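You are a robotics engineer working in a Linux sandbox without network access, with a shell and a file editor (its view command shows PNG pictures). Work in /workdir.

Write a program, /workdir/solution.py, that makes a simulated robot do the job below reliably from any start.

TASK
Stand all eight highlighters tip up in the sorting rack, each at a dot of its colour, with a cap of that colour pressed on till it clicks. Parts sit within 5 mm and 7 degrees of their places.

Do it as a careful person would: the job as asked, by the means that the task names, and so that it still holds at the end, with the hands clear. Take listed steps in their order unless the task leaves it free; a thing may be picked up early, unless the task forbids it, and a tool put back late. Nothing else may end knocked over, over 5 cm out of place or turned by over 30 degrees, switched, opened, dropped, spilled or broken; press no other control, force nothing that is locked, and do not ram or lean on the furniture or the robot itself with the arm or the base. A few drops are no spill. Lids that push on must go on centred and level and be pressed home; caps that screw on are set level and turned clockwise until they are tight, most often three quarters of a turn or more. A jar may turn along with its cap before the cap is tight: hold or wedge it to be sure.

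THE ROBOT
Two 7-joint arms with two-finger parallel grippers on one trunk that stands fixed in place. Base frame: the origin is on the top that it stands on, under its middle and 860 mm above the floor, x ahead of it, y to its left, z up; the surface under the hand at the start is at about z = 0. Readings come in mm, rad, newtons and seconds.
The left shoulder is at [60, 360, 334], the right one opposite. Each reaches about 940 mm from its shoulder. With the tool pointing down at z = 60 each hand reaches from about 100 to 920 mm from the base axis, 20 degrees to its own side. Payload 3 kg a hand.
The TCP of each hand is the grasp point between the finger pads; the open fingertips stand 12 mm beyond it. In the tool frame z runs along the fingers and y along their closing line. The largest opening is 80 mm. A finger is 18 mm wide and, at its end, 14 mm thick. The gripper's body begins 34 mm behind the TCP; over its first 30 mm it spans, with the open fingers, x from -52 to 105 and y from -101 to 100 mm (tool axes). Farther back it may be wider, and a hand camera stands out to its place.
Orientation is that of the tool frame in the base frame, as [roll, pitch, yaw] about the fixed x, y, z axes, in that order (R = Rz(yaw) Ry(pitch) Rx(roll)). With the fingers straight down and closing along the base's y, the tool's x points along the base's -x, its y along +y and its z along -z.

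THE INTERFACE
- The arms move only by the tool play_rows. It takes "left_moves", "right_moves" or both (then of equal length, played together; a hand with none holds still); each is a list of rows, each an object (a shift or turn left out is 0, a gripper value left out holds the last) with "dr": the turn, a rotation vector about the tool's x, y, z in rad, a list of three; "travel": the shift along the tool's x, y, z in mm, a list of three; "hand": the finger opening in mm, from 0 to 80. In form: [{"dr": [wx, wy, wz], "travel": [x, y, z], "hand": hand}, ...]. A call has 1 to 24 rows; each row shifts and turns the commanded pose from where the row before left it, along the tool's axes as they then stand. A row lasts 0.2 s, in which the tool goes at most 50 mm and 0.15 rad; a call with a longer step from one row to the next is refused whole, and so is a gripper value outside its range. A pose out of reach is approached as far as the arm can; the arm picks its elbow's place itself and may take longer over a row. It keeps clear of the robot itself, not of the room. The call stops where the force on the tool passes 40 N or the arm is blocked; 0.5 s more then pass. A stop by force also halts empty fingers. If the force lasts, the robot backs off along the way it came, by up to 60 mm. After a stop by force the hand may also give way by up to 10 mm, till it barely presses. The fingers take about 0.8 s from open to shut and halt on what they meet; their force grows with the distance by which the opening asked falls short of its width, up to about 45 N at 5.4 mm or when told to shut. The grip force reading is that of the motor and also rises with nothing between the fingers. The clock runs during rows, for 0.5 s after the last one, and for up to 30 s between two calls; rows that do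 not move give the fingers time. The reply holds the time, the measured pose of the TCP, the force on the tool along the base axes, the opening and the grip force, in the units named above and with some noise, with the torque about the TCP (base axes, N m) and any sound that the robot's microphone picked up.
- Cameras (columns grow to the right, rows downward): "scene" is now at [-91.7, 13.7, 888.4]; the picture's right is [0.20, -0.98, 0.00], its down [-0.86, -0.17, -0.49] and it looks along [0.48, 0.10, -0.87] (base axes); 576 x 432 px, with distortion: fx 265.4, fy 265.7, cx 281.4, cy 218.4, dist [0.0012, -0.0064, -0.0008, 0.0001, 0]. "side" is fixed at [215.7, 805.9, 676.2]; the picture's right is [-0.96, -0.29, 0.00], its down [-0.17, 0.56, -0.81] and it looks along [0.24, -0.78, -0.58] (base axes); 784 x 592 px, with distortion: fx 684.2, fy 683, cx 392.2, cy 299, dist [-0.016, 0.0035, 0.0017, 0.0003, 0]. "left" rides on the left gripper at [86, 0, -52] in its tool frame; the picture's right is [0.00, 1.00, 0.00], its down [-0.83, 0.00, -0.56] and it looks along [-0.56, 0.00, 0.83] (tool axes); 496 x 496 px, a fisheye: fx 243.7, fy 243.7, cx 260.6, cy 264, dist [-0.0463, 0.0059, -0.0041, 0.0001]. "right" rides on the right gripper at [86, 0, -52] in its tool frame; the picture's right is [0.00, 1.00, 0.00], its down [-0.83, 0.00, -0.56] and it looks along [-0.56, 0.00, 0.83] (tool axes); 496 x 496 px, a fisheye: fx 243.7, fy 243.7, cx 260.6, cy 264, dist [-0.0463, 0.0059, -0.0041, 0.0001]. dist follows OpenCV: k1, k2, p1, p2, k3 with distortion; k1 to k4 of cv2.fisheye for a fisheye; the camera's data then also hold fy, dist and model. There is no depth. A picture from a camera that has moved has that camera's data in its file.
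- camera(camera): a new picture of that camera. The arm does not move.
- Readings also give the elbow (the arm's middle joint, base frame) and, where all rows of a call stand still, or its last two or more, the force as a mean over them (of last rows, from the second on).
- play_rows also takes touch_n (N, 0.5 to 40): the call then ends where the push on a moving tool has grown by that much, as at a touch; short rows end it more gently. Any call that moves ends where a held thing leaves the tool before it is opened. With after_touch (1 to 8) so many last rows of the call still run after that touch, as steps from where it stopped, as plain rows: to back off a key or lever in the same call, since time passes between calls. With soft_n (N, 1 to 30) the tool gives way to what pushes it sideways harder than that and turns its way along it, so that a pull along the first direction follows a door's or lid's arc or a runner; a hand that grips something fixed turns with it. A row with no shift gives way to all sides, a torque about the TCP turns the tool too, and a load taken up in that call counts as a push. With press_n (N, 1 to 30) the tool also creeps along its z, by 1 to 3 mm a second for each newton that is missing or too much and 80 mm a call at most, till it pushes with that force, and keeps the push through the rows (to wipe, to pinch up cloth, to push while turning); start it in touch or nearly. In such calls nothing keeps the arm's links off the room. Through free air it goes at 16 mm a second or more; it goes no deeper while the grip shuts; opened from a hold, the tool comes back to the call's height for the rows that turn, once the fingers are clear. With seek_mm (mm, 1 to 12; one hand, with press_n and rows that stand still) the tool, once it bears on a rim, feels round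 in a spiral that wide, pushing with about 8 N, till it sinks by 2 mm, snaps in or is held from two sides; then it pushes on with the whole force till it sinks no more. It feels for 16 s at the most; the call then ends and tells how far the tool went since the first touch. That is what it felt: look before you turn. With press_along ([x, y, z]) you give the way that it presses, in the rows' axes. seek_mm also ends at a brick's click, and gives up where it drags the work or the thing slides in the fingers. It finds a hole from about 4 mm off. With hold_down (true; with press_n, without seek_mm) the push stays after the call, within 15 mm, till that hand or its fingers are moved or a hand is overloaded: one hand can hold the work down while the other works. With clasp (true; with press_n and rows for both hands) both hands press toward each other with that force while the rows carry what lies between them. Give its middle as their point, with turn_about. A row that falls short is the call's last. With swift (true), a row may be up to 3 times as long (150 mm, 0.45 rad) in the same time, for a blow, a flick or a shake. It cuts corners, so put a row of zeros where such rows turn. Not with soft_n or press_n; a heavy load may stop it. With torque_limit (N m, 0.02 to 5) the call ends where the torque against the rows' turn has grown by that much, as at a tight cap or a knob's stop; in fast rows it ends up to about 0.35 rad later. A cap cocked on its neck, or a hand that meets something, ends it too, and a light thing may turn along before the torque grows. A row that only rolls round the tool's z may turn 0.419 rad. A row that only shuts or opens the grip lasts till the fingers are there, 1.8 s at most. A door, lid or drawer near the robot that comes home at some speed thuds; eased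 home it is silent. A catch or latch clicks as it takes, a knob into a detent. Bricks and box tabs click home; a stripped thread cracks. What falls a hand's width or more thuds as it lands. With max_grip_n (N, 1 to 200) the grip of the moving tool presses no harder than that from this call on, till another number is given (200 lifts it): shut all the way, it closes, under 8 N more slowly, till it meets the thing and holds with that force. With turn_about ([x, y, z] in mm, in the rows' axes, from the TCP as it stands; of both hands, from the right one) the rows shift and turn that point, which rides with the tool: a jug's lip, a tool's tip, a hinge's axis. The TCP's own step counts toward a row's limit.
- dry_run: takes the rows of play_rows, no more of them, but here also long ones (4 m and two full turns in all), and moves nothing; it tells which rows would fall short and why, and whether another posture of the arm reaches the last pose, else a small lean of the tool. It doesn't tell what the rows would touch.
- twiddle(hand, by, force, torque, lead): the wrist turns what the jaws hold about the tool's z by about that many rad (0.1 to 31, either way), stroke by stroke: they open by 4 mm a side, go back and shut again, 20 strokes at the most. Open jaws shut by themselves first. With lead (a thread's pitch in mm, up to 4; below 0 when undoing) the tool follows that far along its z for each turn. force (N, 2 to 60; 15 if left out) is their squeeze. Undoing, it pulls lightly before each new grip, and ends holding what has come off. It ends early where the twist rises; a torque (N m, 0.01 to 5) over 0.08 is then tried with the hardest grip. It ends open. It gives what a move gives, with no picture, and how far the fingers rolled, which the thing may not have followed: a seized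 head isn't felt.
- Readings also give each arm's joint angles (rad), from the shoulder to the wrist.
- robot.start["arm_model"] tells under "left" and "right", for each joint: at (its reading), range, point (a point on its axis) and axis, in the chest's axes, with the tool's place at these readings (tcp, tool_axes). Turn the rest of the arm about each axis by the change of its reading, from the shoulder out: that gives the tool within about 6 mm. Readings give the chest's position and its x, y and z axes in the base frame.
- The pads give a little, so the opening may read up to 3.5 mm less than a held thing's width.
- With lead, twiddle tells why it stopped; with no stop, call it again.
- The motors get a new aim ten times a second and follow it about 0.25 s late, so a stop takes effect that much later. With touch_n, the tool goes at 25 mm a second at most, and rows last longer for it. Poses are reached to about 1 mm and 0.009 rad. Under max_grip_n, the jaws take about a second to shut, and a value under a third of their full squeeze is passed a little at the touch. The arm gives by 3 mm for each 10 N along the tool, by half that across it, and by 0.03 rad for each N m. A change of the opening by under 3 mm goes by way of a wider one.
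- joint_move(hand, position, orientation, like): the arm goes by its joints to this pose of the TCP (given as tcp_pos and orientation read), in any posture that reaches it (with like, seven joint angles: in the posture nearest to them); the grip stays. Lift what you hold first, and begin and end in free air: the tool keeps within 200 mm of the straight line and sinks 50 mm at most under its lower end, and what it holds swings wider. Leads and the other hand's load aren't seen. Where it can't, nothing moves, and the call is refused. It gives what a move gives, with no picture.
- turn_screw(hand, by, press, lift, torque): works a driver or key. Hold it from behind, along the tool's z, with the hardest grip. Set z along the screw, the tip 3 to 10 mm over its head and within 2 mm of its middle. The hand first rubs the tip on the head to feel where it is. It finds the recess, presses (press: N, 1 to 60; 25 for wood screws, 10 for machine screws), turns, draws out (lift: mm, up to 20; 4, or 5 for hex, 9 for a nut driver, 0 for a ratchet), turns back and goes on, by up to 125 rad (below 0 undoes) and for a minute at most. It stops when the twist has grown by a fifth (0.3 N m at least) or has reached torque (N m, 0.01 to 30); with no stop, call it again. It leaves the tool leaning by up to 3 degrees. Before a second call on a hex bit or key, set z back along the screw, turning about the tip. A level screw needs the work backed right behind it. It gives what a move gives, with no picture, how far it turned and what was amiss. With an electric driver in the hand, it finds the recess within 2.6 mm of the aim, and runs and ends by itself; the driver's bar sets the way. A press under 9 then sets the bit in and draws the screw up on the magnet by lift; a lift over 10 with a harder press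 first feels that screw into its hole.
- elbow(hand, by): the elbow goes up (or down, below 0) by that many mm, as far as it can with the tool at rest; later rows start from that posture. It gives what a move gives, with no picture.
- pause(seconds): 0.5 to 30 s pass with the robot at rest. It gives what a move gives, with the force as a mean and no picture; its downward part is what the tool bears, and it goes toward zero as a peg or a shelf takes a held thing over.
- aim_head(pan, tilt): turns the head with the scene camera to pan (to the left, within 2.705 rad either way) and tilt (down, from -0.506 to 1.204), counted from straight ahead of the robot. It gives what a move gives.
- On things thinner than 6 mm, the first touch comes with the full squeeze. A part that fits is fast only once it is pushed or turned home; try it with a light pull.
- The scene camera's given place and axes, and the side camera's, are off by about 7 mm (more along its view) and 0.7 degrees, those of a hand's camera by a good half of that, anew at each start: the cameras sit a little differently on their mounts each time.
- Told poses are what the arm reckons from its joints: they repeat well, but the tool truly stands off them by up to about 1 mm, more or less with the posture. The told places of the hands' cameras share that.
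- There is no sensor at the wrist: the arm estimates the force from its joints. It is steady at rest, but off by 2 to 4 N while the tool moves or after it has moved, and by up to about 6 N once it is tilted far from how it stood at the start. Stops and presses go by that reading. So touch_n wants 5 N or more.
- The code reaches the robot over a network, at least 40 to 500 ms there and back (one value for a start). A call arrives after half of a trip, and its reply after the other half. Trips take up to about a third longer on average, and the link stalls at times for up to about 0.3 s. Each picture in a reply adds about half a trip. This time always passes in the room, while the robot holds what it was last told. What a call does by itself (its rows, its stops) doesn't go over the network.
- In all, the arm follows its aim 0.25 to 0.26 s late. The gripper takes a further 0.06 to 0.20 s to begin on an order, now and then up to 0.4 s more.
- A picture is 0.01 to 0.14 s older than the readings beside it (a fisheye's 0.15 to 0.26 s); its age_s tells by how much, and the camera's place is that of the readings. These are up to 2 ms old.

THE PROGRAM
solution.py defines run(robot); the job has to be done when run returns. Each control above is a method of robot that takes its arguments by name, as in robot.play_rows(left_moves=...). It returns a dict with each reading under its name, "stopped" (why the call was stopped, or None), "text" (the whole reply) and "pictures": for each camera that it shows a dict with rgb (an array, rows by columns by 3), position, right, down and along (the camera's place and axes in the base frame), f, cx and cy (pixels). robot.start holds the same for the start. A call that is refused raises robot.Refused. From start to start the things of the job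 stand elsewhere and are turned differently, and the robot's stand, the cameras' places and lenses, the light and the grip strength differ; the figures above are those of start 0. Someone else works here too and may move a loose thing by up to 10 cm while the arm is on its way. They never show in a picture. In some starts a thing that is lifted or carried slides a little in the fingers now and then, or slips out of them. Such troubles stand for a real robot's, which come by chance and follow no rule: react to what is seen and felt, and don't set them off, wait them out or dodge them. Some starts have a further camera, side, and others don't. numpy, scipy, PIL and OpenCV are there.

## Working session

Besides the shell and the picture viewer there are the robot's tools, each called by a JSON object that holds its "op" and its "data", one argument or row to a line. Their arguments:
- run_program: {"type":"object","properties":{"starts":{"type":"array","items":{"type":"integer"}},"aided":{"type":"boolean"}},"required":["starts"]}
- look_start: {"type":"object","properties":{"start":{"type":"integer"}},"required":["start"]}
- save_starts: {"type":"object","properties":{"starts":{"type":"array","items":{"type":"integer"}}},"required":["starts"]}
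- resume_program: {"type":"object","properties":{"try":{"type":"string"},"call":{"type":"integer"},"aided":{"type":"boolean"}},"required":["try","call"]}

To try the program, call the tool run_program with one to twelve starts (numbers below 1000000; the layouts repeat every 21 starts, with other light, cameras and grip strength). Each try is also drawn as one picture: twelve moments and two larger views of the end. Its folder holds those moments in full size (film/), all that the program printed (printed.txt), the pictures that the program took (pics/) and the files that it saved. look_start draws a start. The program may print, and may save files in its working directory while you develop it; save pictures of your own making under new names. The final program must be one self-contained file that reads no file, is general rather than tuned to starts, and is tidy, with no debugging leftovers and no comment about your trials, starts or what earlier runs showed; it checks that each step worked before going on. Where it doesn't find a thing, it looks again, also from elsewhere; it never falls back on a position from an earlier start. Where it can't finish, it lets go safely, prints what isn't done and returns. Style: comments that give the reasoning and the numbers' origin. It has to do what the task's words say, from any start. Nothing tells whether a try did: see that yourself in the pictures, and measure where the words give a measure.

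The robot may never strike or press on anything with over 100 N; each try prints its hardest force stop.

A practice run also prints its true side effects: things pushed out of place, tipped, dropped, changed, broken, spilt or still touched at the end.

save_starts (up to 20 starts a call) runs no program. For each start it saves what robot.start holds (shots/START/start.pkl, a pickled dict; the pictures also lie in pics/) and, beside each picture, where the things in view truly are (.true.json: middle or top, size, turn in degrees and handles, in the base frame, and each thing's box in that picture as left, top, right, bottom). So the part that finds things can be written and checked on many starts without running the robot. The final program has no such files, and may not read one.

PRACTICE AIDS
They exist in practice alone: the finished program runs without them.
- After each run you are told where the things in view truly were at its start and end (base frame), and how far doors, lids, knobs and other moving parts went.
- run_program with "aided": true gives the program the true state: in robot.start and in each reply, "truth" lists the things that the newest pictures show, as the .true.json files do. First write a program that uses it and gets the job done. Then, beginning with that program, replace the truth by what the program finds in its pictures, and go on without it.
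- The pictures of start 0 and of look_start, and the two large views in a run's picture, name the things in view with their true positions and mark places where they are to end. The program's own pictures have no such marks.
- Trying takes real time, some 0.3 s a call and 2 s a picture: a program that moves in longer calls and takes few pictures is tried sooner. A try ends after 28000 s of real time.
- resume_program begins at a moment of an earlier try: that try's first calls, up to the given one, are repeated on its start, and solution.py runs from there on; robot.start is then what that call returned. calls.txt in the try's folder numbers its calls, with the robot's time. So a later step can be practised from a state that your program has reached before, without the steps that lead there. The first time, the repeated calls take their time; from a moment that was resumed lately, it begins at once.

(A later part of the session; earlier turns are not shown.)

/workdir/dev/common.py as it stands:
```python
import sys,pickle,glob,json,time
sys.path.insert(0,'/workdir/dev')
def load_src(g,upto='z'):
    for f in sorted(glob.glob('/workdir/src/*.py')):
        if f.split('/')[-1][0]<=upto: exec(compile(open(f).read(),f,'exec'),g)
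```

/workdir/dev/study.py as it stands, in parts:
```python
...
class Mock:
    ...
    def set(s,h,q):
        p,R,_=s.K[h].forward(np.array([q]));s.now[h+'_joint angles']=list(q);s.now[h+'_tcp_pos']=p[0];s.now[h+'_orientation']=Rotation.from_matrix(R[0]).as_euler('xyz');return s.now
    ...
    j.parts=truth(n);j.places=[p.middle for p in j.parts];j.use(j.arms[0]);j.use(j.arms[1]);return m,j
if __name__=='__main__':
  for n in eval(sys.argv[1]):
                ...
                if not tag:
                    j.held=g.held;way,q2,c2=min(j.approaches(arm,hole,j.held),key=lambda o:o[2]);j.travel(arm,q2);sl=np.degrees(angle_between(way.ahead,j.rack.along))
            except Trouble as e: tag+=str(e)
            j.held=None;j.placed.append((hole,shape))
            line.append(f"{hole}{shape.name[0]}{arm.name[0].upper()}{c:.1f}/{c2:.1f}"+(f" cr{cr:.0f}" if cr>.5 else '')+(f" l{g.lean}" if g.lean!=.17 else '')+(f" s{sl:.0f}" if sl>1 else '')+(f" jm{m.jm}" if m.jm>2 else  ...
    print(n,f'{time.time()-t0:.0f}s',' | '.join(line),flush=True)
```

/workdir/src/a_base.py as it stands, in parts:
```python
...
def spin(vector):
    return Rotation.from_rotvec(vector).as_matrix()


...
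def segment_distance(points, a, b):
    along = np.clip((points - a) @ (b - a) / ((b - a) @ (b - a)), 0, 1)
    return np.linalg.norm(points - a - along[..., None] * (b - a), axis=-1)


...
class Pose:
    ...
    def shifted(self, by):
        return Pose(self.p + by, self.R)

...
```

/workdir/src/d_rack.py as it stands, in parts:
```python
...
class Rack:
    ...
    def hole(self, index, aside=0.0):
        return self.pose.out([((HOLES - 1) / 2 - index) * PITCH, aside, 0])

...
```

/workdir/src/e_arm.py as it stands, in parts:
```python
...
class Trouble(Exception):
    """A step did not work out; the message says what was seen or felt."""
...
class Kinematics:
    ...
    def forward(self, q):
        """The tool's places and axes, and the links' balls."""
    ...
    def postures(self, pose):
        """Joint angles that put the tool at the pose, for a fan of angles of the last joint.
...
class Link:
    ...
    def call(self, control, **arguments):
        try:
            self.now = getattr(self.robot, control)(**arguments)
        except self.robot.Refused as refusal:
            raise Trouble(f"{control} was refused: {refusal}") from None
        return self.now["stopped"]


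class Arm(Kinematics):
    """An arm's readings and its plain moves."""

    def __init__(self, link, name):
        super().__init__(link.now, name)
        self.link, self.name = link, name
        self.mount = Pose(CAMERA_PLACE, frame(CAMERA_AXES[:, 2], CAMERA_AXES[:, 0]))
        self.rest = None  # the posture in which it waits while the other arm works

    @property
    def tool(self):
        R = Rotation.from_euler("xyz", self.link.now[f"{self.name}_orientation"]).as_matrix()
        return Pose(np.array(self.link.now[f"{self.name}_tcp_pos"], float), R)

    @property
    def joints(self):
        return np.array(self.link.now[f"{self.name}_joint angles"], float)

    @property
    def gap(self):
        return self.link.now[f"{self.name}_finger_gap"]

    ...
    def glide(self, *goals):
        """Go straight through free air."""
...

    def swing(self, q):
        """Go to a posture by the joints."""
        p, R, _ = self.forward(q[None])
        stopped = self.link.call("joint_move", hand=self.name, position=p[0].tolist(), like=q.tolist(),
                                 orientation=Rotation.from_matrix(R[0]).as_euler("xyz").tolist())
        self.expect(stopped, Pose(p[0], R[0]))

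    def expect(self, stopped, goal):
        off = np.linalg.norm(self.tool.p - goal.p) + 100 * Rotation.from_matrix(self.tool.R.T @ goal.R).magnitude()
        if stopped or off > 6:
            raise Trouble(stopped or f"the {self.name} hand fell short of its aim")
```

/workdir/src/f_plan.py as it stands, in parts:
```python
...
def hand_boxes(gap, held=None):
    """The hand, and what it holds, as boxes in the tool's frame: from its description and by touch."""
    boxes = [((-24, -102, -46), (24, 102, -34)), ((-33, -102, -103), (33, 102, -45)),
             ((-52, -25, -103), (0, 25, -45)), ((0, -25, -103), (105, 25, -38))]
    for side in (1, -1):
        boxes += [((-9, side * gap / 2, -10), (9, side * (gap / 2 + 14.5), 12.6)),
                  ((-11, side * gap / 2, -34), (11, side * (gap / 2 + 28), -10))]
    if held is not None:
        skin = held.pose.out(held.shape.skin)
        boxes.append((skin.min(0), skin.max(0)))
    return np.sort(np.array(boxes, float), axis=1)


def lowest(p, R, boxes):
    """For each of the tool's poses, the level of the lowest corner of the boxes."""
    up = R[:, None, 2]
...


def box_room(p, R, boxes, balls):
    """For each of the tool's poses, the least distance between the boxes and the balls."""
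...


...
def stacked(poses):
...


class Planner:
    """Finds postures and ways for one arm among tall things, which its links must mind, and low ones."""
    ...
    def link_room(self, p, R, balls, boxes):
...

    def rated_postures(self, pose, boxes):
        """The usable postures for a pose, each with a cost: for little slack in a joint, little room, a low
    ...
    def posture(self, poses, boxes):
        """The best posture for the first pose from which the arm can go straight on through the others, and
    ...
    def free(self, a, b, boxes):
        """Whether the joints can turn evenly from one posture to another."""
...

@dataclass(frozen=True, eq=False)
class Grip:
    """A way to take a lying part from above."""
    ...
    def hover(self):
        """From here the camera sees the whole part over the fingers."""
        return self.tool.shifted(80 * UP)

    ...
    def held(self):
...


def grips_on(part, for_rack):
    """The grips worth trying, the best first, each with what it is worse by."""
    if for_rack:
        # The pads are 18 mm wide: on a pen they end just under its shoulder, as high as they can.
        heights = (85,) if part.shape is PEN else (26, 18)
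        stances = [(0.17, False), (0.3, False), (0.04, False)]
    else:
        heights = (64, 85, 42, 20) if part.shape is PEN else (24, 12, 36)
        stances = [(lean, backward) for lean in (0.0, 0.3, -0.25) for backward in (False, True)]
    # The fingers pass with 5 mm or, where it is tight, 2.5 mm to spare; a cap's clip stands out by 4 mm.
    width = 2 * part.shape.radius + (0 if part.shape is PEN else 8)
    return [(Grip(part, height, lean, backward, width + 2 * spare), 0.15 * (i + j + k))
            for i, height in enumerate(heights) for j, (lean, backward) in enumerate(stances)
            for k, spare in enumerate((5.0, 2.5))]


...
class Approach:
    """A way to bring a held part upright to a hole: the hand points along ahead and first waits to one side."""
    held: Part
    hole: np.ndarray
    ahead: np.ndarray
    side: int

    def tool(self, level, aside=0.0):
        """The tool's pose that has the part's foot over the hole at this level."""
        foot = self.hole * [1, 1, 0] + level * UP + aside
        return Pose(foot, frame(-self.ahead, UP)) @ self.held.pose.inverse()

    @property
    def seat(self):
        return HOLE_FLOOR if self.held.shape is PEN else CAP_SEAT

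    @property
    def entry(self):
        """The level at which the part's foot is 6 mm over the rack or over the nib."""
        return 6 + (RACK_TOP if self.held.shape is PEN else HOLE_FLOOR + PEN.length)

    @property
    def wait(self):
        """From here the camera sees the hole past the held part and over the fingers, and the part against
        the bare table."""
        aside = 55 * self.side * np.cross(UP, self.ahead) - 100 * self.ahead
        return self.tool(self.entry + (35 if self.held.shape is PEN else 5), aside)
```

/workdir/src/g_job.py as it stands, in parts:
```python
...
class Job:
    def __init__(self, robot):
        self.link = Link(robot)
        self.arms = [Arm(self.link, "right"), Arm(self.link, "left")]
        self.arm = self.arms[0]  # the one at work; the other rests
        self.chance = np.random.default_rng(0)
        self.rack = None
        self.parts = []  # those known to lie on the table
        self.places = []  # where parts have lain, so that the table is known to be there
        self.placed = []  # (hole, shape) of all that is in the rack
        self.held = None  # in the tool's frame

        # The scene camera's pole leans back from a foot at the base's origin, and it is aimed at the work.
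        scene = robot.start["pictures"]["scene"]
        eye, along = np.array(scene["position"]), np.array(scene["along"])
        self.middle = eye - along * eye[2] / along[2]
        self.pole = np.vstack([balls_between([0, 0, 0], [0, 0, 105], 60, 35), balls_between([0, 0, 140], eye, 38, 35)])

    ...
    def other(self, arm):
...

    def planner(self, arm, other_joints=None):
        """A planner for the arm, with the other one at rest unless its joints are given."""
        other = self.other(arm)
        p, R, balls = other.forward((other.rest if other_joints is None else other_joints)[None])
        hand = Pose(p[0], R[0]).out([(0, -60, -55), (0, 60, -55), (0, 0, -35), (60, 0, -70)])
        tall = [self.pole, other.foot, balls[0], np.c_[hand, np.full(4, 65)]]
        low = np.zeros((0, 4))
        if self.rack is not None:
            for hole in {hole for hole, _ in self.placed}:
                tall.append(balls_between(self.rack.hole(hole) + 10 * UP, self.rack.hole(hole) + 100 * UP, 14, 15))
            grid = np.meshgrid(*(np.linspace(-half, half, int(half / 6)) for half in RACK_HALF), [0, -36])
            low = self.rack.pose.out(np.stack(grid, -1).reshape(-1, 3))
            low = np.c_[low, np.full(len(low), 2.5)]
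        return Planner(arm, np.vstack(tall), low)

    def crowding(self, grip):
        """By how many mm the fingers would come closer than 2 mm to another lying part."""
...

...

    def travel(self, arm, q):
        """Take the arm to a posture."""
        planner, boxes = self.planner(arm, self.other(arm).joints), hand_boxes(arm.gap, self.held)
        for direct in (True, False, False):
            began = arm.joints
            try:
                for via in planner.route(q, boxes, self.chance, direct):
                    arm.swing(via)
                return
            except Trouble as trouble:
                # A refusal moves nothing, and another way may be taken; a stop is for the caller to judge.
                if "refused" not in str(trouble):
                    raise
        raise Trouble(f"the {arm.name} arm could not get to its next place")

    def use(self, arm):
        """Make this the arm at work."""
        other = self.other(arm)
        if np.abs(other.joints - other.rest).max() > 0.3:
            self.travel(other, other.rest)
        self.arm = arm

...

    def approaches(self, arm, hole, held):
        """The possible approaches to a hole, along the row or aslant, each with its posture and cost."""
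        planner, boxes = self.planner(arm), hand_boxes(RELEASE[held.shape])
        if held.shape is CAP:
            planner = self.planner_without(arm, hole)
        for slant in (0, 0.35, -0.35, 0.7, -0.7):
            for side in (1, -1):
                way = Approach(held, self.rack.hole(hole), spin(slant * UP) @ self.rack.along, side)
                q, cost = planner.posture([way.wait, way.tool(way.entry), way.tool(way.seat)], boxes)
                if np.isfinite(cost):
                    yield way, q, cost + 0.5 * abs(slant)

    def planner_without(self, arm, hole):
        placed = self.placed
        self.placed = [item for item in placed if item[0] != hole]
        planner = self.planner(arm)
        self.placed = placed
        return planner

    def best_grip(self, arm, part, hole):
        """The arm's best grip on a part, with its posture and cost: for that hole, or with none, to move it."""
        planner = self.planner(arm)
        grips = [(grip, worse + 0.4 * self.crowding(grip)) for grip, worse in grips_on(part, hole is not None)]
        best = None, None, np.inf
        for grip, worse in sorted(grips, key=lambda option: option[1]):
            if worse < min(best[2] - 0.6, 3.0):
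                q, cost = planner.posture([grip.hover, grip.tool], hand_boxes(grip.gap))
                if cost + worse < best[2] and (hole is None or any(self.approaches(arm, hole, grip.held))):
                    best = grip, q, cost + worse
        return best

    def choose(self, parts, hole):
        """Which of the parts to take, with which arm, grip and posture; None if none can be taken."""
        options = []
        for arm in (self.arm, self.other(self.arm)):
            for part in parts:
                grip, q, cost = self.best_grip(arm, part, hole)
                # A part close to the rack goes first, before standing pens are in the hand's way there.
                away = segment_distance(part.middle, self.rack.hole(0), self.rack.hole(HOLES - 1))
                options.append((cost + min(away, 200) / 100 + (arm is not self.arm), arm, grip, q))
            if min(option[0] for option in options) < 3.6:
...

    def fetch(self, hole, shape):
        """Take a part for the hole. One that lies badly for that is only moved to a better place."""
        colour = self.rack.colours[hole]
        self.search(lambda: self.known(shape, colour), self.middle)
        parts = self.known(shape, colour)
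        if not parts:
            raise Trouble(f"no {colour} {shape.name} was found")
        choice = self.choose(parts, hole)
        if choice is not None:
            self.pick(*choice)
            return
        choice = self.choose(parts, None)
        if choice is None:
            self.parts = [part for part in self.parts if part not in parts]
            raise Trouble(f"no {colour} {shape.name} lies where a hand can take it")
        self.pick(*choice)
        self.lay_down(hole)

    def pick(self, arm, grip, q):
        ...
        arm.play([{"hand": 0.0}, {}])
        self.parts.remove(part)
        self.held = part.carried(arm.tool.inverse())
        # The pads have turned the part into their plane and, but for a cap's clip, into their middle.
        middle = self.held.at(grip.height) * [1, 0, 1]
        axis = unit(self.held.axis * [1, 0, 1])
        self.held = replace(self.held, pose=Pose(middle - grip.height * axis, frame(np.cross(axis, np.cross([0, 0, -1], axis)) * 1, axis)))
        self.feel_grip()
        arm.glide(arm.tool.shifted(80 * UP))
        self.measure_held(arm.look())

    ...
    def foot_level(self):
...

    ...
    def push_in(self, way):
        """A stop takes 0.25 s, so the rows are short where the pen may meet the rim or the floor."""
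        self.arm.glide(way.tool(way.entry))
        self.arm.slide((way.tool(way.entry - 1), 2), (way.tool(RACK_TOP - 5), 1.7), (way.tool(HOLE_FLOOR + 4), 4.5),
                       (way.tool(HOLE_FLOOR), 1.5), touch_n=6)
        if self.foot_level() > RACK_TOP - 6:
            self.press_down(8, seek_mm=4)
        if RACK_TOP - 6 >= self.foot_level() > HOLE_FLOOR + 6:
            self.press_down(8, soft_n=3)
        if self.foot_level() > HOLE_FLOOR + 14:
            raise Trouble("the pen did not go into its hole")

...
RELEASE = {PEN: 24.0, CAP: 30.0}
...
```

```bash
cd /workdir; python - <<'E'
s=open('src/f_plan.py').read()
s=s.replace("((-24, -102, -46), (24, 102, -34))","((-20, -102, -46), (20, 102, -34))")
s=s.replace("stances = [(0.17, False), (0.3, False), (0.04, False)]","stances = [(0.17, False), (0.08, False), (0.3, False)]")
open('src/f_plan.py','w').write(s)
s=open('src/g_job.py').read()
s=s.replace("np.full(len(low), 2.5)","np.full(len(low), 0.5)")
open('src/g_job.py','w').write(s)
E
cat > dev/t12.py <<'E'
import study
from study import *
orig=study.Planner.route
def route(self,goal,boxes,chance,direct=True):
    a=self.arm.joints;p,R,balls=self.arm.forward(np.linspace(a,goal,40))
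    print(self.arm.name,'from',p[0].round(),'to',p[-1].round(),'dq',(goal-a).round(1),'dev %.0f sink %.0f top %.0f link %.0f box %.0f low %.0f'%(segment_distance(p,p[0],p[-1]+1e-6).max(),min(p[0,2],p[-1,2])-p[:,2].min(),p[:,2].max(),self.link_room(p,R,balls,boxes).min(),box_room(p,R,boxes,self.things).min(),lowest(p,R,boxes).min()))
    return [goal]
study.Planner.route=route
exec(open('dev/study.py').read().split("if __name__=='__main__':")[1].replace('\n  ','\n'))
E
python dev/t12.py "[0]"
```

```text
left from [569. 370. 334.] to [450. 500. 520.] dq [-0.1 -0.3 -0.2 -0.2 -0.1  0.5 -0.3] dev 18 sink 0 top 520 link 105 box 328 low 321
right from [ 586. -185.  302.] to [ 450. -500.  520.] dq [-0.4 -0.5 -0.2 -0.  -0.1  0.5 -0.6] dev 45 sink 0 top 520 link 105 box 252 low 289
left from [450. 500. 520.] to [465.  36.  95.] dq [ 0.6  0.8  0.4  0.3 -0.5 -1.2  1.5] dev 132 sink 0 top 520 link 105 box 36 low 81
left from [465.  36.  95.] to [ 539. -169.  171.] dq [ 0.3  0.3 -0.3 -0.5  2.6  0.7 -0.6] dev 42 sink 18 top 171 link 95 box -0 low 12
left from [ 539. -169.  171.] to [428. 117.  95.] dq [-0.  -0.5 -0.   0.8 -1.5 -0.8 -1.9] dev 39 sink 10 top 171 link 97 box 13 low 47
left from [428. 117.  95.] to [ 429. -170.  175.] dq [-0.   0.3  0.2 -0.5  1.6  0.8  1.7] dev 48 sink 11 top 175 link 96 box 35 low 45
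left from [ 429. -170.  175.] to [540. 262.  95.] dq [-0.4 -0.2 -0.2  0.3 -1.8 -0.6 -2.2] dev 35 sink 6 top 175 link 99 box 26 low 51
left from [540. 262.  95.] to [ 429. -135.  171.] dq [ 0.5  0.1  0.1 -0.2  1.7  0.6  2.2] dev 37 sink 7 top 171 link 97 box 6 low 49
left from [ 429. -135.  171.] to [207. -23.  95.] dq [-0.6 -0.1  1.   0.3 -2.8 -0.4 -3.4] dev 35 sink 11 top 171 link 88 box 49 low 40
left from [207. -23.  95.] to [ 429. -136.  175.] dq [ 0.6  0.1 -1.  -0.3  2.8  0.4  3.4] dev 35 sink 10 top 175 link 89 box 49 low 41
left from [ 429. -136.  175.] to [469. 192.  95.] dq [-0.3 -0.2 -0.   0.4 -1.7 -0.8 -2. ] dev 45 sink 9 top 175 link 97 box 56 low 47
left from [469. 192.  95.] to [ 539. -101.  171.] dq [ 0.2  0.4 -0.  -0.6  1.5  0.8  2.2] dev 39 sink 9 top 171 link 96 box 18 low 43
left from [ 539. -101.  171.] to [428. 303.  95.] dq [-0.6 -0.5  0.2  0.8 -1.4 -0.8 -2.4] dev 31 sink 5 top 171 link 99 box 51 low 51
left from [428. 303.  95.] to [ 429. -102.  175.] dq [ 0.8  0.3 -0.3 -0.5  1.6  0.8  2.3] dev 37 sink 8 top 175 link 98 box 55 low 48
left from [ 429. -102.  175.] to [388. 232.  95.] dq [-0.6 -0.4  0.3  0.5 -1.5 -0.9 -2.1] dev 44 sink 9 top 175 link 90 box 75 low 47
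left from [388. 232.  95.] to [429. -67. 171.] dq [ 0.2  0.3 -0.  -0.5  1.4  0.9  2.1] dev 46 sink 10 top 171 link 90 box 13 low 43
left from [429. -67. 171.] to [490. 304.  95.] dq [-0.2 -0.2 -0.2  0.2 -1.6 -0.7 -2.2] dev 42 sink 10 top 171 link 95 box 77 low 46
left from [490. 304.  95.] to [429. -68. 175.] dq [ 0.2  0.2  0.2 -0.2  1.6  0.7  2.2] dev 43 sink 10 top 175 link 96 box 58 low 46
left from [429. -68. 175.] to [450. 500. 520.] dq [-0.5 -0.8 -0.4 -0.3 -2.1  0.4 -0.6] dev 94 sink 0 top 520 link 104 box 84 low 132
right from [ 450. -500.  520.] to [311. 124.  95.] dq [ 0.9  0.8  0.4  0.3 -0.  -1.3 -0.1] dev 185 sink 0 top 520 link 105 box 98 low 81
right from [311. 124.  95.] to [429. -33. 171.] dq [ 0.2  0.4 -0.2 -0.8 -0.6  1.8  0. ] dev 59 sink 33 top 171 link 82 box 27 low -4
right from [429. -33. 171.] to [428. 223.  95.] dq [-0.6  0.3  0.9 -0.2 -0.3 -0.7 -2.8] dev 76 sink 43 top 171 link 53 box 38 low 3
right from [428. 223.  95.] to [395. -60. 175.] dq [ 0.7 -0.6 -0.9  0.6  0.2  0.5  2.8] dev 76 sink 39 top 175 link 57 box 49 low 8
right from [395. -60. 175.] to [235. 163.  95.] dq [-0.  -0.2  0.2  0.3  0.8 -1.6  0.1] dev 68 sink 32 top 175 link 74 box 68 low 46
right from [235. 163.  95.] to [395. -25. 171.] dq [ 0.2  0.2 -0.2 -0.5 -0.7  1.6 -0.1] dev 66 sink 34 top 171 link 74 box 56 low -5
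right from [395. -25. 171.] to [358. 114.  95.] dq [-0.4 -0.2  0.2  0.4  0.9 -1.5 -0.3] dev 74 sink 32 top 171 link 82 box 54 low 38
right from [358. 114.  95.] to [395. -26. 175.] dq [ 0.2  0.2 -0.  -0.4 -1.   1.6  0.4] dev 76 sink 30 top 175 link 84 box 58 low 36
right from [395. -26. 175.] to [ 215. -102.   95.] dq [ 0.1 -0.4  0.1  0.7  3.4 -2.3 -0.8] dev 256 sink 15 top 175 link 71 box 70 low 38
right from [ 215. -102.   95.] to [395.   9. 171.] dq [ 0.   0.5 -0.2 -0.9 -3.3  2.3  0.8] dev 262 sink 18 top 171 link 54 box 59 low 11
right from [395.   9. 171.] to [201. 166.  95.] dq [-0.3 -0.3  0.3  0.6  0.5 -1.6  0.4] dev 65 sink 34 top 171 link 54 box 84 low 44
right from [201. 166.  95.] to [395.   8. 175.] dq [ 0.3  0.3 -0.3 -0.6 -0.5  1.7 -0.4] dev 66 sink 33 top 175 link 54 box 84 low 33
right from [395.   8. 175.] to [271.  34.  95.] dq [ 0.1 -0.5 -0.2  0.9  0.4 -1.7  1.9] dev 45 sink 17 top 175 link 88 box 80 low 40
right from [271.  34.  95.] to [372.   8. 171.] dq [-0.2  0.4  0.4 -0.6 -0.6  1.6 -1.8] dev 44 sink 22 top 171 link 82 box 74 low 21
right from [372.   8. 171.] to [232. 290.  95.] dq [ 0.2  0.1 -0.1 -0.3  0.6 -1.1  1.9] dev 51 sink 18 top 171 link 11 box 20 low 38
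right from [232. 290.  95.] to [395.  42. 175.] dq [ 0.   0.1 -0.2 -0.2 -0.4  1.3 -2. ] dev 52 sink 18 top 175 link 11 box 20 low 38
0 6s 0pL0.6/1.7 | 0cL1.1/0.9 | 1pL0.6/1.6 | 1cL1.0/1.0 | 2pL0.9/1.6 | 2cL1.4/0.9 | 3pL1.6/1.5 | 3cL0.9/0.8 | 4pR0.7/1.6 | 4cR2.1/1.0 s20 | 5pR1.2/1.7 cr1 s20 | 5cR0.7/1.0 s20 | 6pR1.8/1.9 s20 | 6cR0.7/1.0 s20 | 7pR1.0/1.9 s40 | 7cR1.9/1.1 s20
```

```bash
cd /workdir; python - <<'E'
s=open('src/f_plan.py').read()
a=s.index("    def route(self");b=s.index("@dataclass(frozen=True, eq=False)\nclass Grip")
s=s[:a]+'''    def routes(self, goal, boxes):
        """Free ways to a posture, as the postures to go through: straight, over a raised point, or by chance."""
        here = self.arm.joints
        if self.free(here, goal, boxes):
            yield [goal]
        for via in self.detours(here, goal):
            p, R, balls = self.arm.forward(via[None])
            room = min(self.link_room(p, R, balls, boxes), box_room(p, R, boxes, self.things), lowest(p, R, boxes) - 25)
            if room > 25 and self.free(here, via, boxes) and self.free(via, goal, boxes):
                yield [via, goal]

    def detours(self, a, b):
        for rise, share in product((50, 110, 190), (0.5, 0.25, 0.75)):
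            between = a + share * (b - a)
            p, R, _ = self.arm.forward(between[None])
            q, cost = self.rated_postures(Pose(p[0] + rise * UP, R[0]), hand_boxes(80))
            if len(q):
                yield q[np.argmin(np.linalg.norm(q - between, axis=1) + 0.3 * cost)]
        chance = np.random.default_rng(0)
        for spread in np.linspace(0.15, 0.9, 500):
            via = a + chance.uniform(0.1, 0.9) * (b - a) + chance.normal(0, spread, 7)
            yield np.clip(via, np.maximum(self.arm.low + 0.2, [-9, -9, -9, 0.7, -9, -9, -9]), self.arm.high - 0.2)


'''+s[b:]
s=s.replace("return self.tool.shifted(80 * UP)","return self.tool.shifted(100 * UP)")
s=s.replace("(35 if self.held.shape is PEN else 5)","(60 if self.held.shape is PEN else 25)").replace("- 100 * self.ahead","- 110 * self.ahead")
s=s.replace('''    side: int

''','''    side: int
    seat: float  # the level to which the foot is brought

''').replace('''    @property
    def seat(self):
        return HOLE_FLOOR if self.held.shape is PEN else CAP_SEAT

''','')
open('src/f_plan.py','w').write(s)

s=open('src/g_job.py').read()
s=s.replace("        self.chance = np.random.default_rng(0)\n","")
a=s.index("    def travel(self");b=s.index("    def use(self")
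s=s[:a]+'''    def travel(self, arm, q):
        """Take the arm to a posture. Where the robot refuses a way, the next one is tried."""
        for _, route in zip(range(4), self.planner(arm, self.other(arm).joints).routes(q, hand_boxes(arm.gap, self.held))):
            if not arm.swing(route[0]):
                continue
            if len(route) > 1:
                self.travel(arm, q) if not arm.swing(q) else None
            return
        raise Trouble(f"no free way was found for the {arm.name} arm")

'''+s[b:]
s=s.replace('''            if not arm.swing(route[0]):
                continue
            if len(route) > 1:
                self.travel(arm, q) if not arm.swing(q) else None
            return
''','''            if arm.swing(route[0]):
                if len(route) == 1 or arm.swing(q):
                    return
                break
''')
a=s.index("    def approaches(self");b=s.index("    def fetch(self")
s=s[:a]+'''    def approaches(self, arm, hole, held):
        """The possible approaches to a hole, the plainest first, each with its posture and cost.

        Up to 0.7 rad aslant of the row the fingers still keep clear of the last pen. The hand then waits on
        the side away from the empty holes. If the hand's body would meet the rack, a pen is let go a little
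        over the hole's floor.
        """
        planner, boxes = self.planner(arm, without=hole), hand_boxes(RELEASE[held.shape])
        seats = (HOLE_FLOOR, HOLE_FLOOR + 5, HOLE_FLOOR + 10) if held.shape is PEN else (CAP_SEAT,)
        for slant, side in ((0, 1), (0, -1), (0.35, -1), (-0.35, 1), (0.7, -1), (-0.7, 1)):
            for seat in seats:
                way = Approach(held, self.rack.hole(hole), spin(slant * UP) @ self.rack.along, side, seat)
                if box_room(*stacked([way.tool(seat - 3)]), boxes, planner.things)[0] > 0:
                    q, cost = planner.posture([way.wait, way.tool(way.entry), way.tool(seat)], boxes)
                    if np.isfinite(cost):
                        yield way, q, cost + 0.5 * abs(slant) + (seat - seats[0]) / 20
                    break

    def best_grip(self, arm, part, hole):
        """The arm's best grip on a part, with its posture and cost: for that hole, or with none, to move it."""
        planner = self.planner(arm)
        grips = [(grip, worse + 0.4 * self.crowding(grip)) for grip, worse in grips_on(part, hole is not None)]
        best, at_rack = (None, None, np.inf), {}
        for grip, worse in sorted(grips, key=lambda option: option[1]):
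            if worse > min(best[2] - 0.6, 3.0):
                break
            q, cost = planner.posture([grip.hover, grip.tool], hand_boxes(grip.gap))
            if hole is not None and np.isfinite(cost):
                stance = grip.height, grip.lean
                if stance not in at_rack:
                    at_rack[stance] = min((way[2] for way in self.approaches(arm, hole, grip.held)), default=np.inf)
                cost += at_rack[stance] / 2
            if cost + worse < best[2]:
                best = grip, q, cost + worse
        return best

    def choose(self, parts, hole):
        """Which of the parts to take, with which arm, grip and posture; None if none can be taken."""
        options = []
        for arm, part in product(self.arms, parts):
            grip, q, cost = self.best_grip(arm, part, hole)
            # A part close to the rack goes first, before standing pens are in the hand's way there.
            away = segment_distance(part.middle, self.rack.hole(0), self.rack.hole(HOLES - 1))
            options.append((cost + min(away, 200) / 60 + 0.8 * (arm is not self.arm), arm, grip, q))
        best = min(options, key=lambda option: option[0])
        return best[1:] if np.isfinite(best[0]) else None

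'''+s[b:]
s=s.replace("def planner(self, arm, other_joints=None):","def planner(self, arm, other_joints=None, without=None):")
s=s.replace("for hole in {hole for hole, _ in self.placed}:","for hole in {hole for hole, _ in self.placed} - {without}:")
s=s.replace("arm.glide(arm.tool.shifted(80 * UP))\n        self.measure_held","arm.glide(arm.tool.shifted(130 * UP))\n        self.measure_held")
s=s.replace('''(way.tool(HOLE_FLOOR + 4), 4.5),
                       (way.tool(HOLE_FLOOR), 1.5), touch_n=6)''','''(way.tool(way.seat + 4), 4.5),
                       (way.tool(way.seat), 1.5), touch_n=6)''').replace("self.foot_level() > HOLE_FLOOR + 6:","self.foot_level() > way.seat + 6:").replace("HOLE_FLOOR + 14:","HOLE_FLOOR + 16:")
open('src/g_job.py','w').write(s)

s=open('src/e_arm.py').read()
a=s.index("    def swing(self");b=s.index("    def expect(self")
s=s[:a]+'''    def swing(self, q):
        """Go to a posture by the joints. Returns False, and has not moved, if the robot refuses."""
        p, R, _ = self.forward(q[None])
        try:
            stopped = self.link.call("joint_move", hand=self.name, position=p[0].tolist(), like=q.tolist(),
                                     orientation=Rotation.from_matrix(R[0]).as_euler("xyz").tolist())
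        except self.link.robot.Refused:
            return False
        self.expect(stopped, Pose(p[0], R[0]))
        return True

'''+s[b:]
s=s.replace('''        try:
            self.now = getattr(self.robot, control)(**arguments)
        except self.robot.Refused as refusal:
            raise Trouble(f"{control} was refused: {refusal}") from None
''','''        self.now = getattr(self.robot, control)(**arguments)
''')
open('src/e_arm.py','w').write(s)
s=open('dev/study.py').read()
s=s.replace("j.held=g.held;way","j.held=g.held;qq=arm.postures(g.tool.shifted(130*UP));m.set(arm.name,qq[np.linalg.norm(qq-q,axis=1).argmin()]);way")
s=s.replace('''f" s{sl:.0f}" if sl>1 else '')''','''f" s{sl:.0f}" if sl>1 else '')+(f" +{way.seat-8:.0f}" if shape is PEN and not tag and way.seat>8 else '')''')
s=s.replace("{c:.1f}/{c2:.1f}","{c:.1f}")
open('dev/study.py','w').write(s)
E
(timeout 560 python dev/study.py "range(0,21,2)" > /tmp/s0.txt 2>&1 &  timeout 560 python dev/study.py "range(1,21,2)" > /tmp/s1.txt 2>&1; wait); cat /tmp/s0.txt /tmp/s1.txt
```

```text
0 28s 0pL1.5 jm3 | 0cL1.4 | 1pL1.3 | 1cL1.3 | 2pL1.6 | 2cL1.7 | 3pL2.3 | 3cL1.2 | 4pL2.3 l0.3 jm4 | 4cL1.7 | 5pR2.1 cr1 s20 jm4 | 5cR1.1 s20 jm3 | 6pL1.6 jm4 | 6cR1.2 s20 jm3 | 7pR1.9 s40 | 7cR2.5 s20 jm3
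2 27s 0pL2.1 jm3 | 0cL1.6 | 1pL1.2 | 1cL1.7 jm3 | 2pL1.6 | 2cL1.7 | 3pR1.6 jm4 | 3cR1.2 s20 jm3 | 4pR1.5 s20 jm3 | 4cL2.4 cr1 | 5pL2.5 | 5cL1.2 | 6pL0.8 l0.0RELAY | 6cR1.6 s40 jm4 | 7pR1.6 s40 | 7cR4.4 l0.08 s40 jm4
4 33s 0pL1.5 jm3 | 0cR0.9 jm3 | 1pR1.4 jm4 | 1cR2.1 jm4 | 2pL1.5 | 2cL1.8 | 3pR1.4 jm4 | 3cR0.9 | 4pL1.3 | 4cL1.2 | 5pL2.2 | 5cL1.1 | 6pL1.5 jm3 | 6cL1.1 | 7pL2.3 | 7cL2.2
6 27s 0pL2.0 jm3 | 0cL1.9 | 1pL1.5 | 1cL4.3 cr5 | 2pR1.4 jm3 | 2cR2.7 l0.08 jm3 | 3pR1.6 l0.3 jm4 | 3cR1.1 s20 jm3 | 4pR1.4 jm3 | 4c:FAIL[array([144., -10.])] | 5pR2.6 jm3 | 5cL1.7 | 6pL2.2 jm3 | 6cR1.6 s40 jm4 | 7pL2.1 jm3 | 7cL2.4 l0.3 s20 jm3
8 31s 0pL1.6 jm3 | 0cL1.6 | 1pL1.2 | 1cL1.8 | 2pL1.6 | 2cL2.1 cr1 | 3pL2.3 | 3cL1.3 | 4pR1.6 s20 jm4 | 4cR1.6 s40 jm4 | 5pR1.6 s40 jm3 | 5cR1.2 s40 jm3 | 6pR2.4 s40 | 6cR1.3 s40 jm3 | 7pR1.7 s40 | 7cR2.3 l0.08 s40 jm4
10 27s 0pL1.9 jm3 | 0cL2.0 | 1pL1.5 l0.3 | 1cL2.2 | 2pL2.3 l0.3 jm4 | 2cL2.0 | 3pR1.6 l0.3 jm4 | 3cR1.2 s20 jm3 | 4pR1.5 jm3 | 4c:FAIL[array([153.,  38.])] | 5pR3.0 jm4 | 5cL1.9 jm3 | 6pL2.4 jm3 | 6cR1.9 s40 jm4 | 7pR2.0 l0.08 s40 | 7cR2.5 l0.3RELAY
12 27s 0pL1.4 jm3 | 0cL1.7 | 1pL1.4 | 1cL1.3 | 2pL1.7 | 2cL2.1 | 3pR1.5 jm4 | 3cR1.0 | 4pR1.4 jm3 | 4cR1.8 s20 jm4 | 5pR2.4 jm4 | 5cL1.5 | 6pL1.4 jm4 | 6cR1.2 s20 jm4 | 7pR2.6 l0.08 s40 | 7cR1.4 l0.0RELAY
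14 25s 0pL1.5 jm3 | 0cL1.5 | 1pL1.2 | 1cL1.8 jm4 | 2pL1.5 | 2cL1.8 | 3pL2.5 l0.3 | 3cL1.2 | 4pR1.6 s20 jm4 | 4cL1.8 | 5pR1.8 s20 jm4 | 5cR1.4 s20 jm3 | 6pR1.5 s40 | 6cR1.6 s40 jm4 | 7pR1.7 s40 | 7cL2.4 jm4
16 24s 0pL1.7 jm3 | 0cL1.4 | 1pL1.3 | 1cL1.2 | 2pL1.5 | 2cL1.9 l0.3 | 3pR1.5 jm4 | 3cR1.1 | 4pR1.4 jm3 | 4cR3.3 cr2 s20 jm3 | 5pL2.3 l0.3 jm4 | 5cL1.2 | 6p:FAIL[array([461.,  18.])] | 6cR1.4 s20 jm4 | 7pR1.7 s40 | 7cR2.5 l0.08 s40 jm3
18 26s 0pL1.8 jm3 | 0cL1.3 | 1pL1.3 | 1cL1.3 | 2pL1.9 jm3 | 2cL2.2 l0.3 | 3pR1.5 jm4 | 3cR1.0 | 4pR1.4 jm3 | 4cR3.8 cr3 s20 jm4 | 5pR2.5 jm4 | 5cL1.2 | 6pL1.8 l-0.25RELAY | 6cR1.4 s20 jm4 | 7pL1.4 | 7cR1.7 s20 jm3
20 24s 0pL1.7 jm3 | 0cL1.4 | 1pL1.2 | 1cL1.7 l0.3 | 2pL1.5 | 2cL2.0 l0.3 | 3pR1.6 jm4 | 3cR1.2 s20 | 4pR1.6 s20 jm3 | 4cL1.8 | 5pL2.4 | 5cL1.2 | 6pL1.9 jm3 | 6cR1.6 s40 jm4 | 7pR4.0 l0.08 s40 jm3 | 7cR2.3 l0.3RELAY
1 27s 0pL2.2 jm3 | 0cL1.5 | 1pL1.3 | 1cL1.7 | 2pL1.5 | 2cL2.0 jm4 | 3pL2.3 | 3cL1.1 | 4pR1.6 s20 jm4 | 4cR1.7 s20 jm4 | 5pR1.7 s20 jm3 | 5cR1.3 s20 jm3 | 6pR1.3 l0.0RELAY | 6cR1.6 s40 jm3 | 7pR1.8 s40 | 7cR2.1 l0.3RELAY
3 31s 0pL1.5 jm3 | 0cL1.5 | 1pL1.3 | 1cL2.1 cr1 | 2pL1.4 | 2cL2.2 | 3pR1.4 jm4 | 3cL1.5 | 4pL2.2 l0.3 jm4 | 4cL2.8 cr2 | 5pL2.4 l0.3 | 5cR1.3 s20 jm4 | 6pR2.2 s20 | 6cR1.3 s20 jm3 | 7pR1.7 s40 | 7cL1.7 l0.08
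5 28s 0pL1.4 jm3 | 0cL1.6 | 1pL1.2 | 1cL1.7 | 2pL1.6 l0.3 | 2cL1.6 | 3pL2.3 | 3cL1.2 | 4pR1.6 s20 jm4 | 4cR2.4 cr1 s20 jm4 | 5pR1.6 s20 jm3 | 5cR1.1 s20 | 6pR1.8 s40 | 6cR1.5 s20 jm3 | 7pR4.1 l0.08 s40 | 7cR1.9 l0.3RELAY
7 28s 0pL1.6 jm4 | 0cL1.4 | 1pL1.3 | 1cL1.2 | 2pL1.5 | 2cL1.7 | 3pR1.5 jm4 | 3cR1.1 | 4pR1.4 jm3 | 4cL1.6 | 5pL2.4 | 5cL1.3 | 6p:FAIL[array([460.,  19.])] | 6cR1.2 s20 jm4 | 7pR1.8 s40 | 7cR3.1 l0.08 s20 jm3
9 33s 0pL1.4 jm3 | 0cL1.5 | 1pL1.3 | 1cL1.4 | 2pL1.4 | 2cL1.9 l0.08 | 3pR1.5 jm4 | 3cR1.1 jm3 | 4pR1.4 jm3 | 4cL1.9 | 5pL2.2 l0.3 | 5cL1.1 | 6pL1.3 jm3 | 6cR1.4 s20 jm4 | 7pR1.8 s40 | 7cR2.2 l0.08 s40
11 26s 0pR2.4 l0.3 jm3 | 0cR1.6 l0.08 jm4 | 1pR2.4 l0.3 | 1cR2.1 | 2pR2.6 l0.08 +5 jm3 | 2cR4.6 cr3 l0.08 jm4 | 3pR2.2 l0.3 jm3 | 3cR1.7 jm3 | 4pR3.7 l0.08 +5 | 4cR2.5 l0.08 jm3 | 5pR2.5 l0.3 jm4 | 5cR3.2 l0.08 jm4 | 6pR1.6 l0.0RELAY | 6cL1.7 s40 jm4 | 7pL2.8 l0.08 s40 jm4 | 7cR1.3 l0.0RELAY
13 25s 0pL1.8 jm3 | 0cL1.9 | 1pL1.5 l0.3 | 1cL1.8 | 2pL2.2 jm4 | 2cL2.8 | 3pR1.7 l0.3 jm4 | 3cR1.9 cr1 s20 jm3 | 4pR1.5 jm3 | 4cR2.5 s20 jm3 | 5pR2.8 jm4 | 5cL1.7 | 6pR1.8 s40 jm3 | 6cR1.6 s40 jm4 | 7pR3.4 l0.08 s40 jm3 | 7cR3.4 l0.3RELAY
15 27s 0pL1.4 jm3 | 0cL1.5 | 1pL1.3 | 1cL1.3 | 2pL1.5 | 2cL1.9 | 3pR1.5 jm4 | 3cL1.1 | 4pL2.4 l0.3 jm4 | 4cL1.5 | 5pL2.3 | 5cL2.0 jm3 | 6pL1.4 jm4 | 6cR1.3 s20 jm4 | 7pR2.2 l0.08 s40 | 7cR3.6 l0.08 s40 jm4
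17 25s 0pL1.8 jm3 | 0cL1.2 | 1pL1.3 | 1cL1.1 | 2pL1.4 | 2cL1.7 | 3pR1.4 jm4 | 3cR1.0 | 4pR1.4 jm3 | 4cR2.1 s20 jm3 | 5pR2.8 jm4 | 5cL1.1 | 6pL1.2 l0.0RELAY | 6cR1.5 s20 jm4 | 7pR2.1 s40 | 7cR3.1 l0.08 s40
19 27s 0pL1.6 jm3 | 0cL1.8 | 1pL1.2 | 1cL1.6 | 2pL1.5 | 2cL2.6 cr1 l0.3 | 3pR1.6 jm4 | 3cR1.3 s20 jm3 | 4pR1.5 s20 jm3 | 4cR1.9 s20 jm4 | 5pL3.1 l0.3 jm4 | 5cL1.3 | 6pL1.9 jm3 | 6cR1.6 s40 jm4 | 7pR1.6 s40 | 7cR2.8 l0.08 s40 jm4
```

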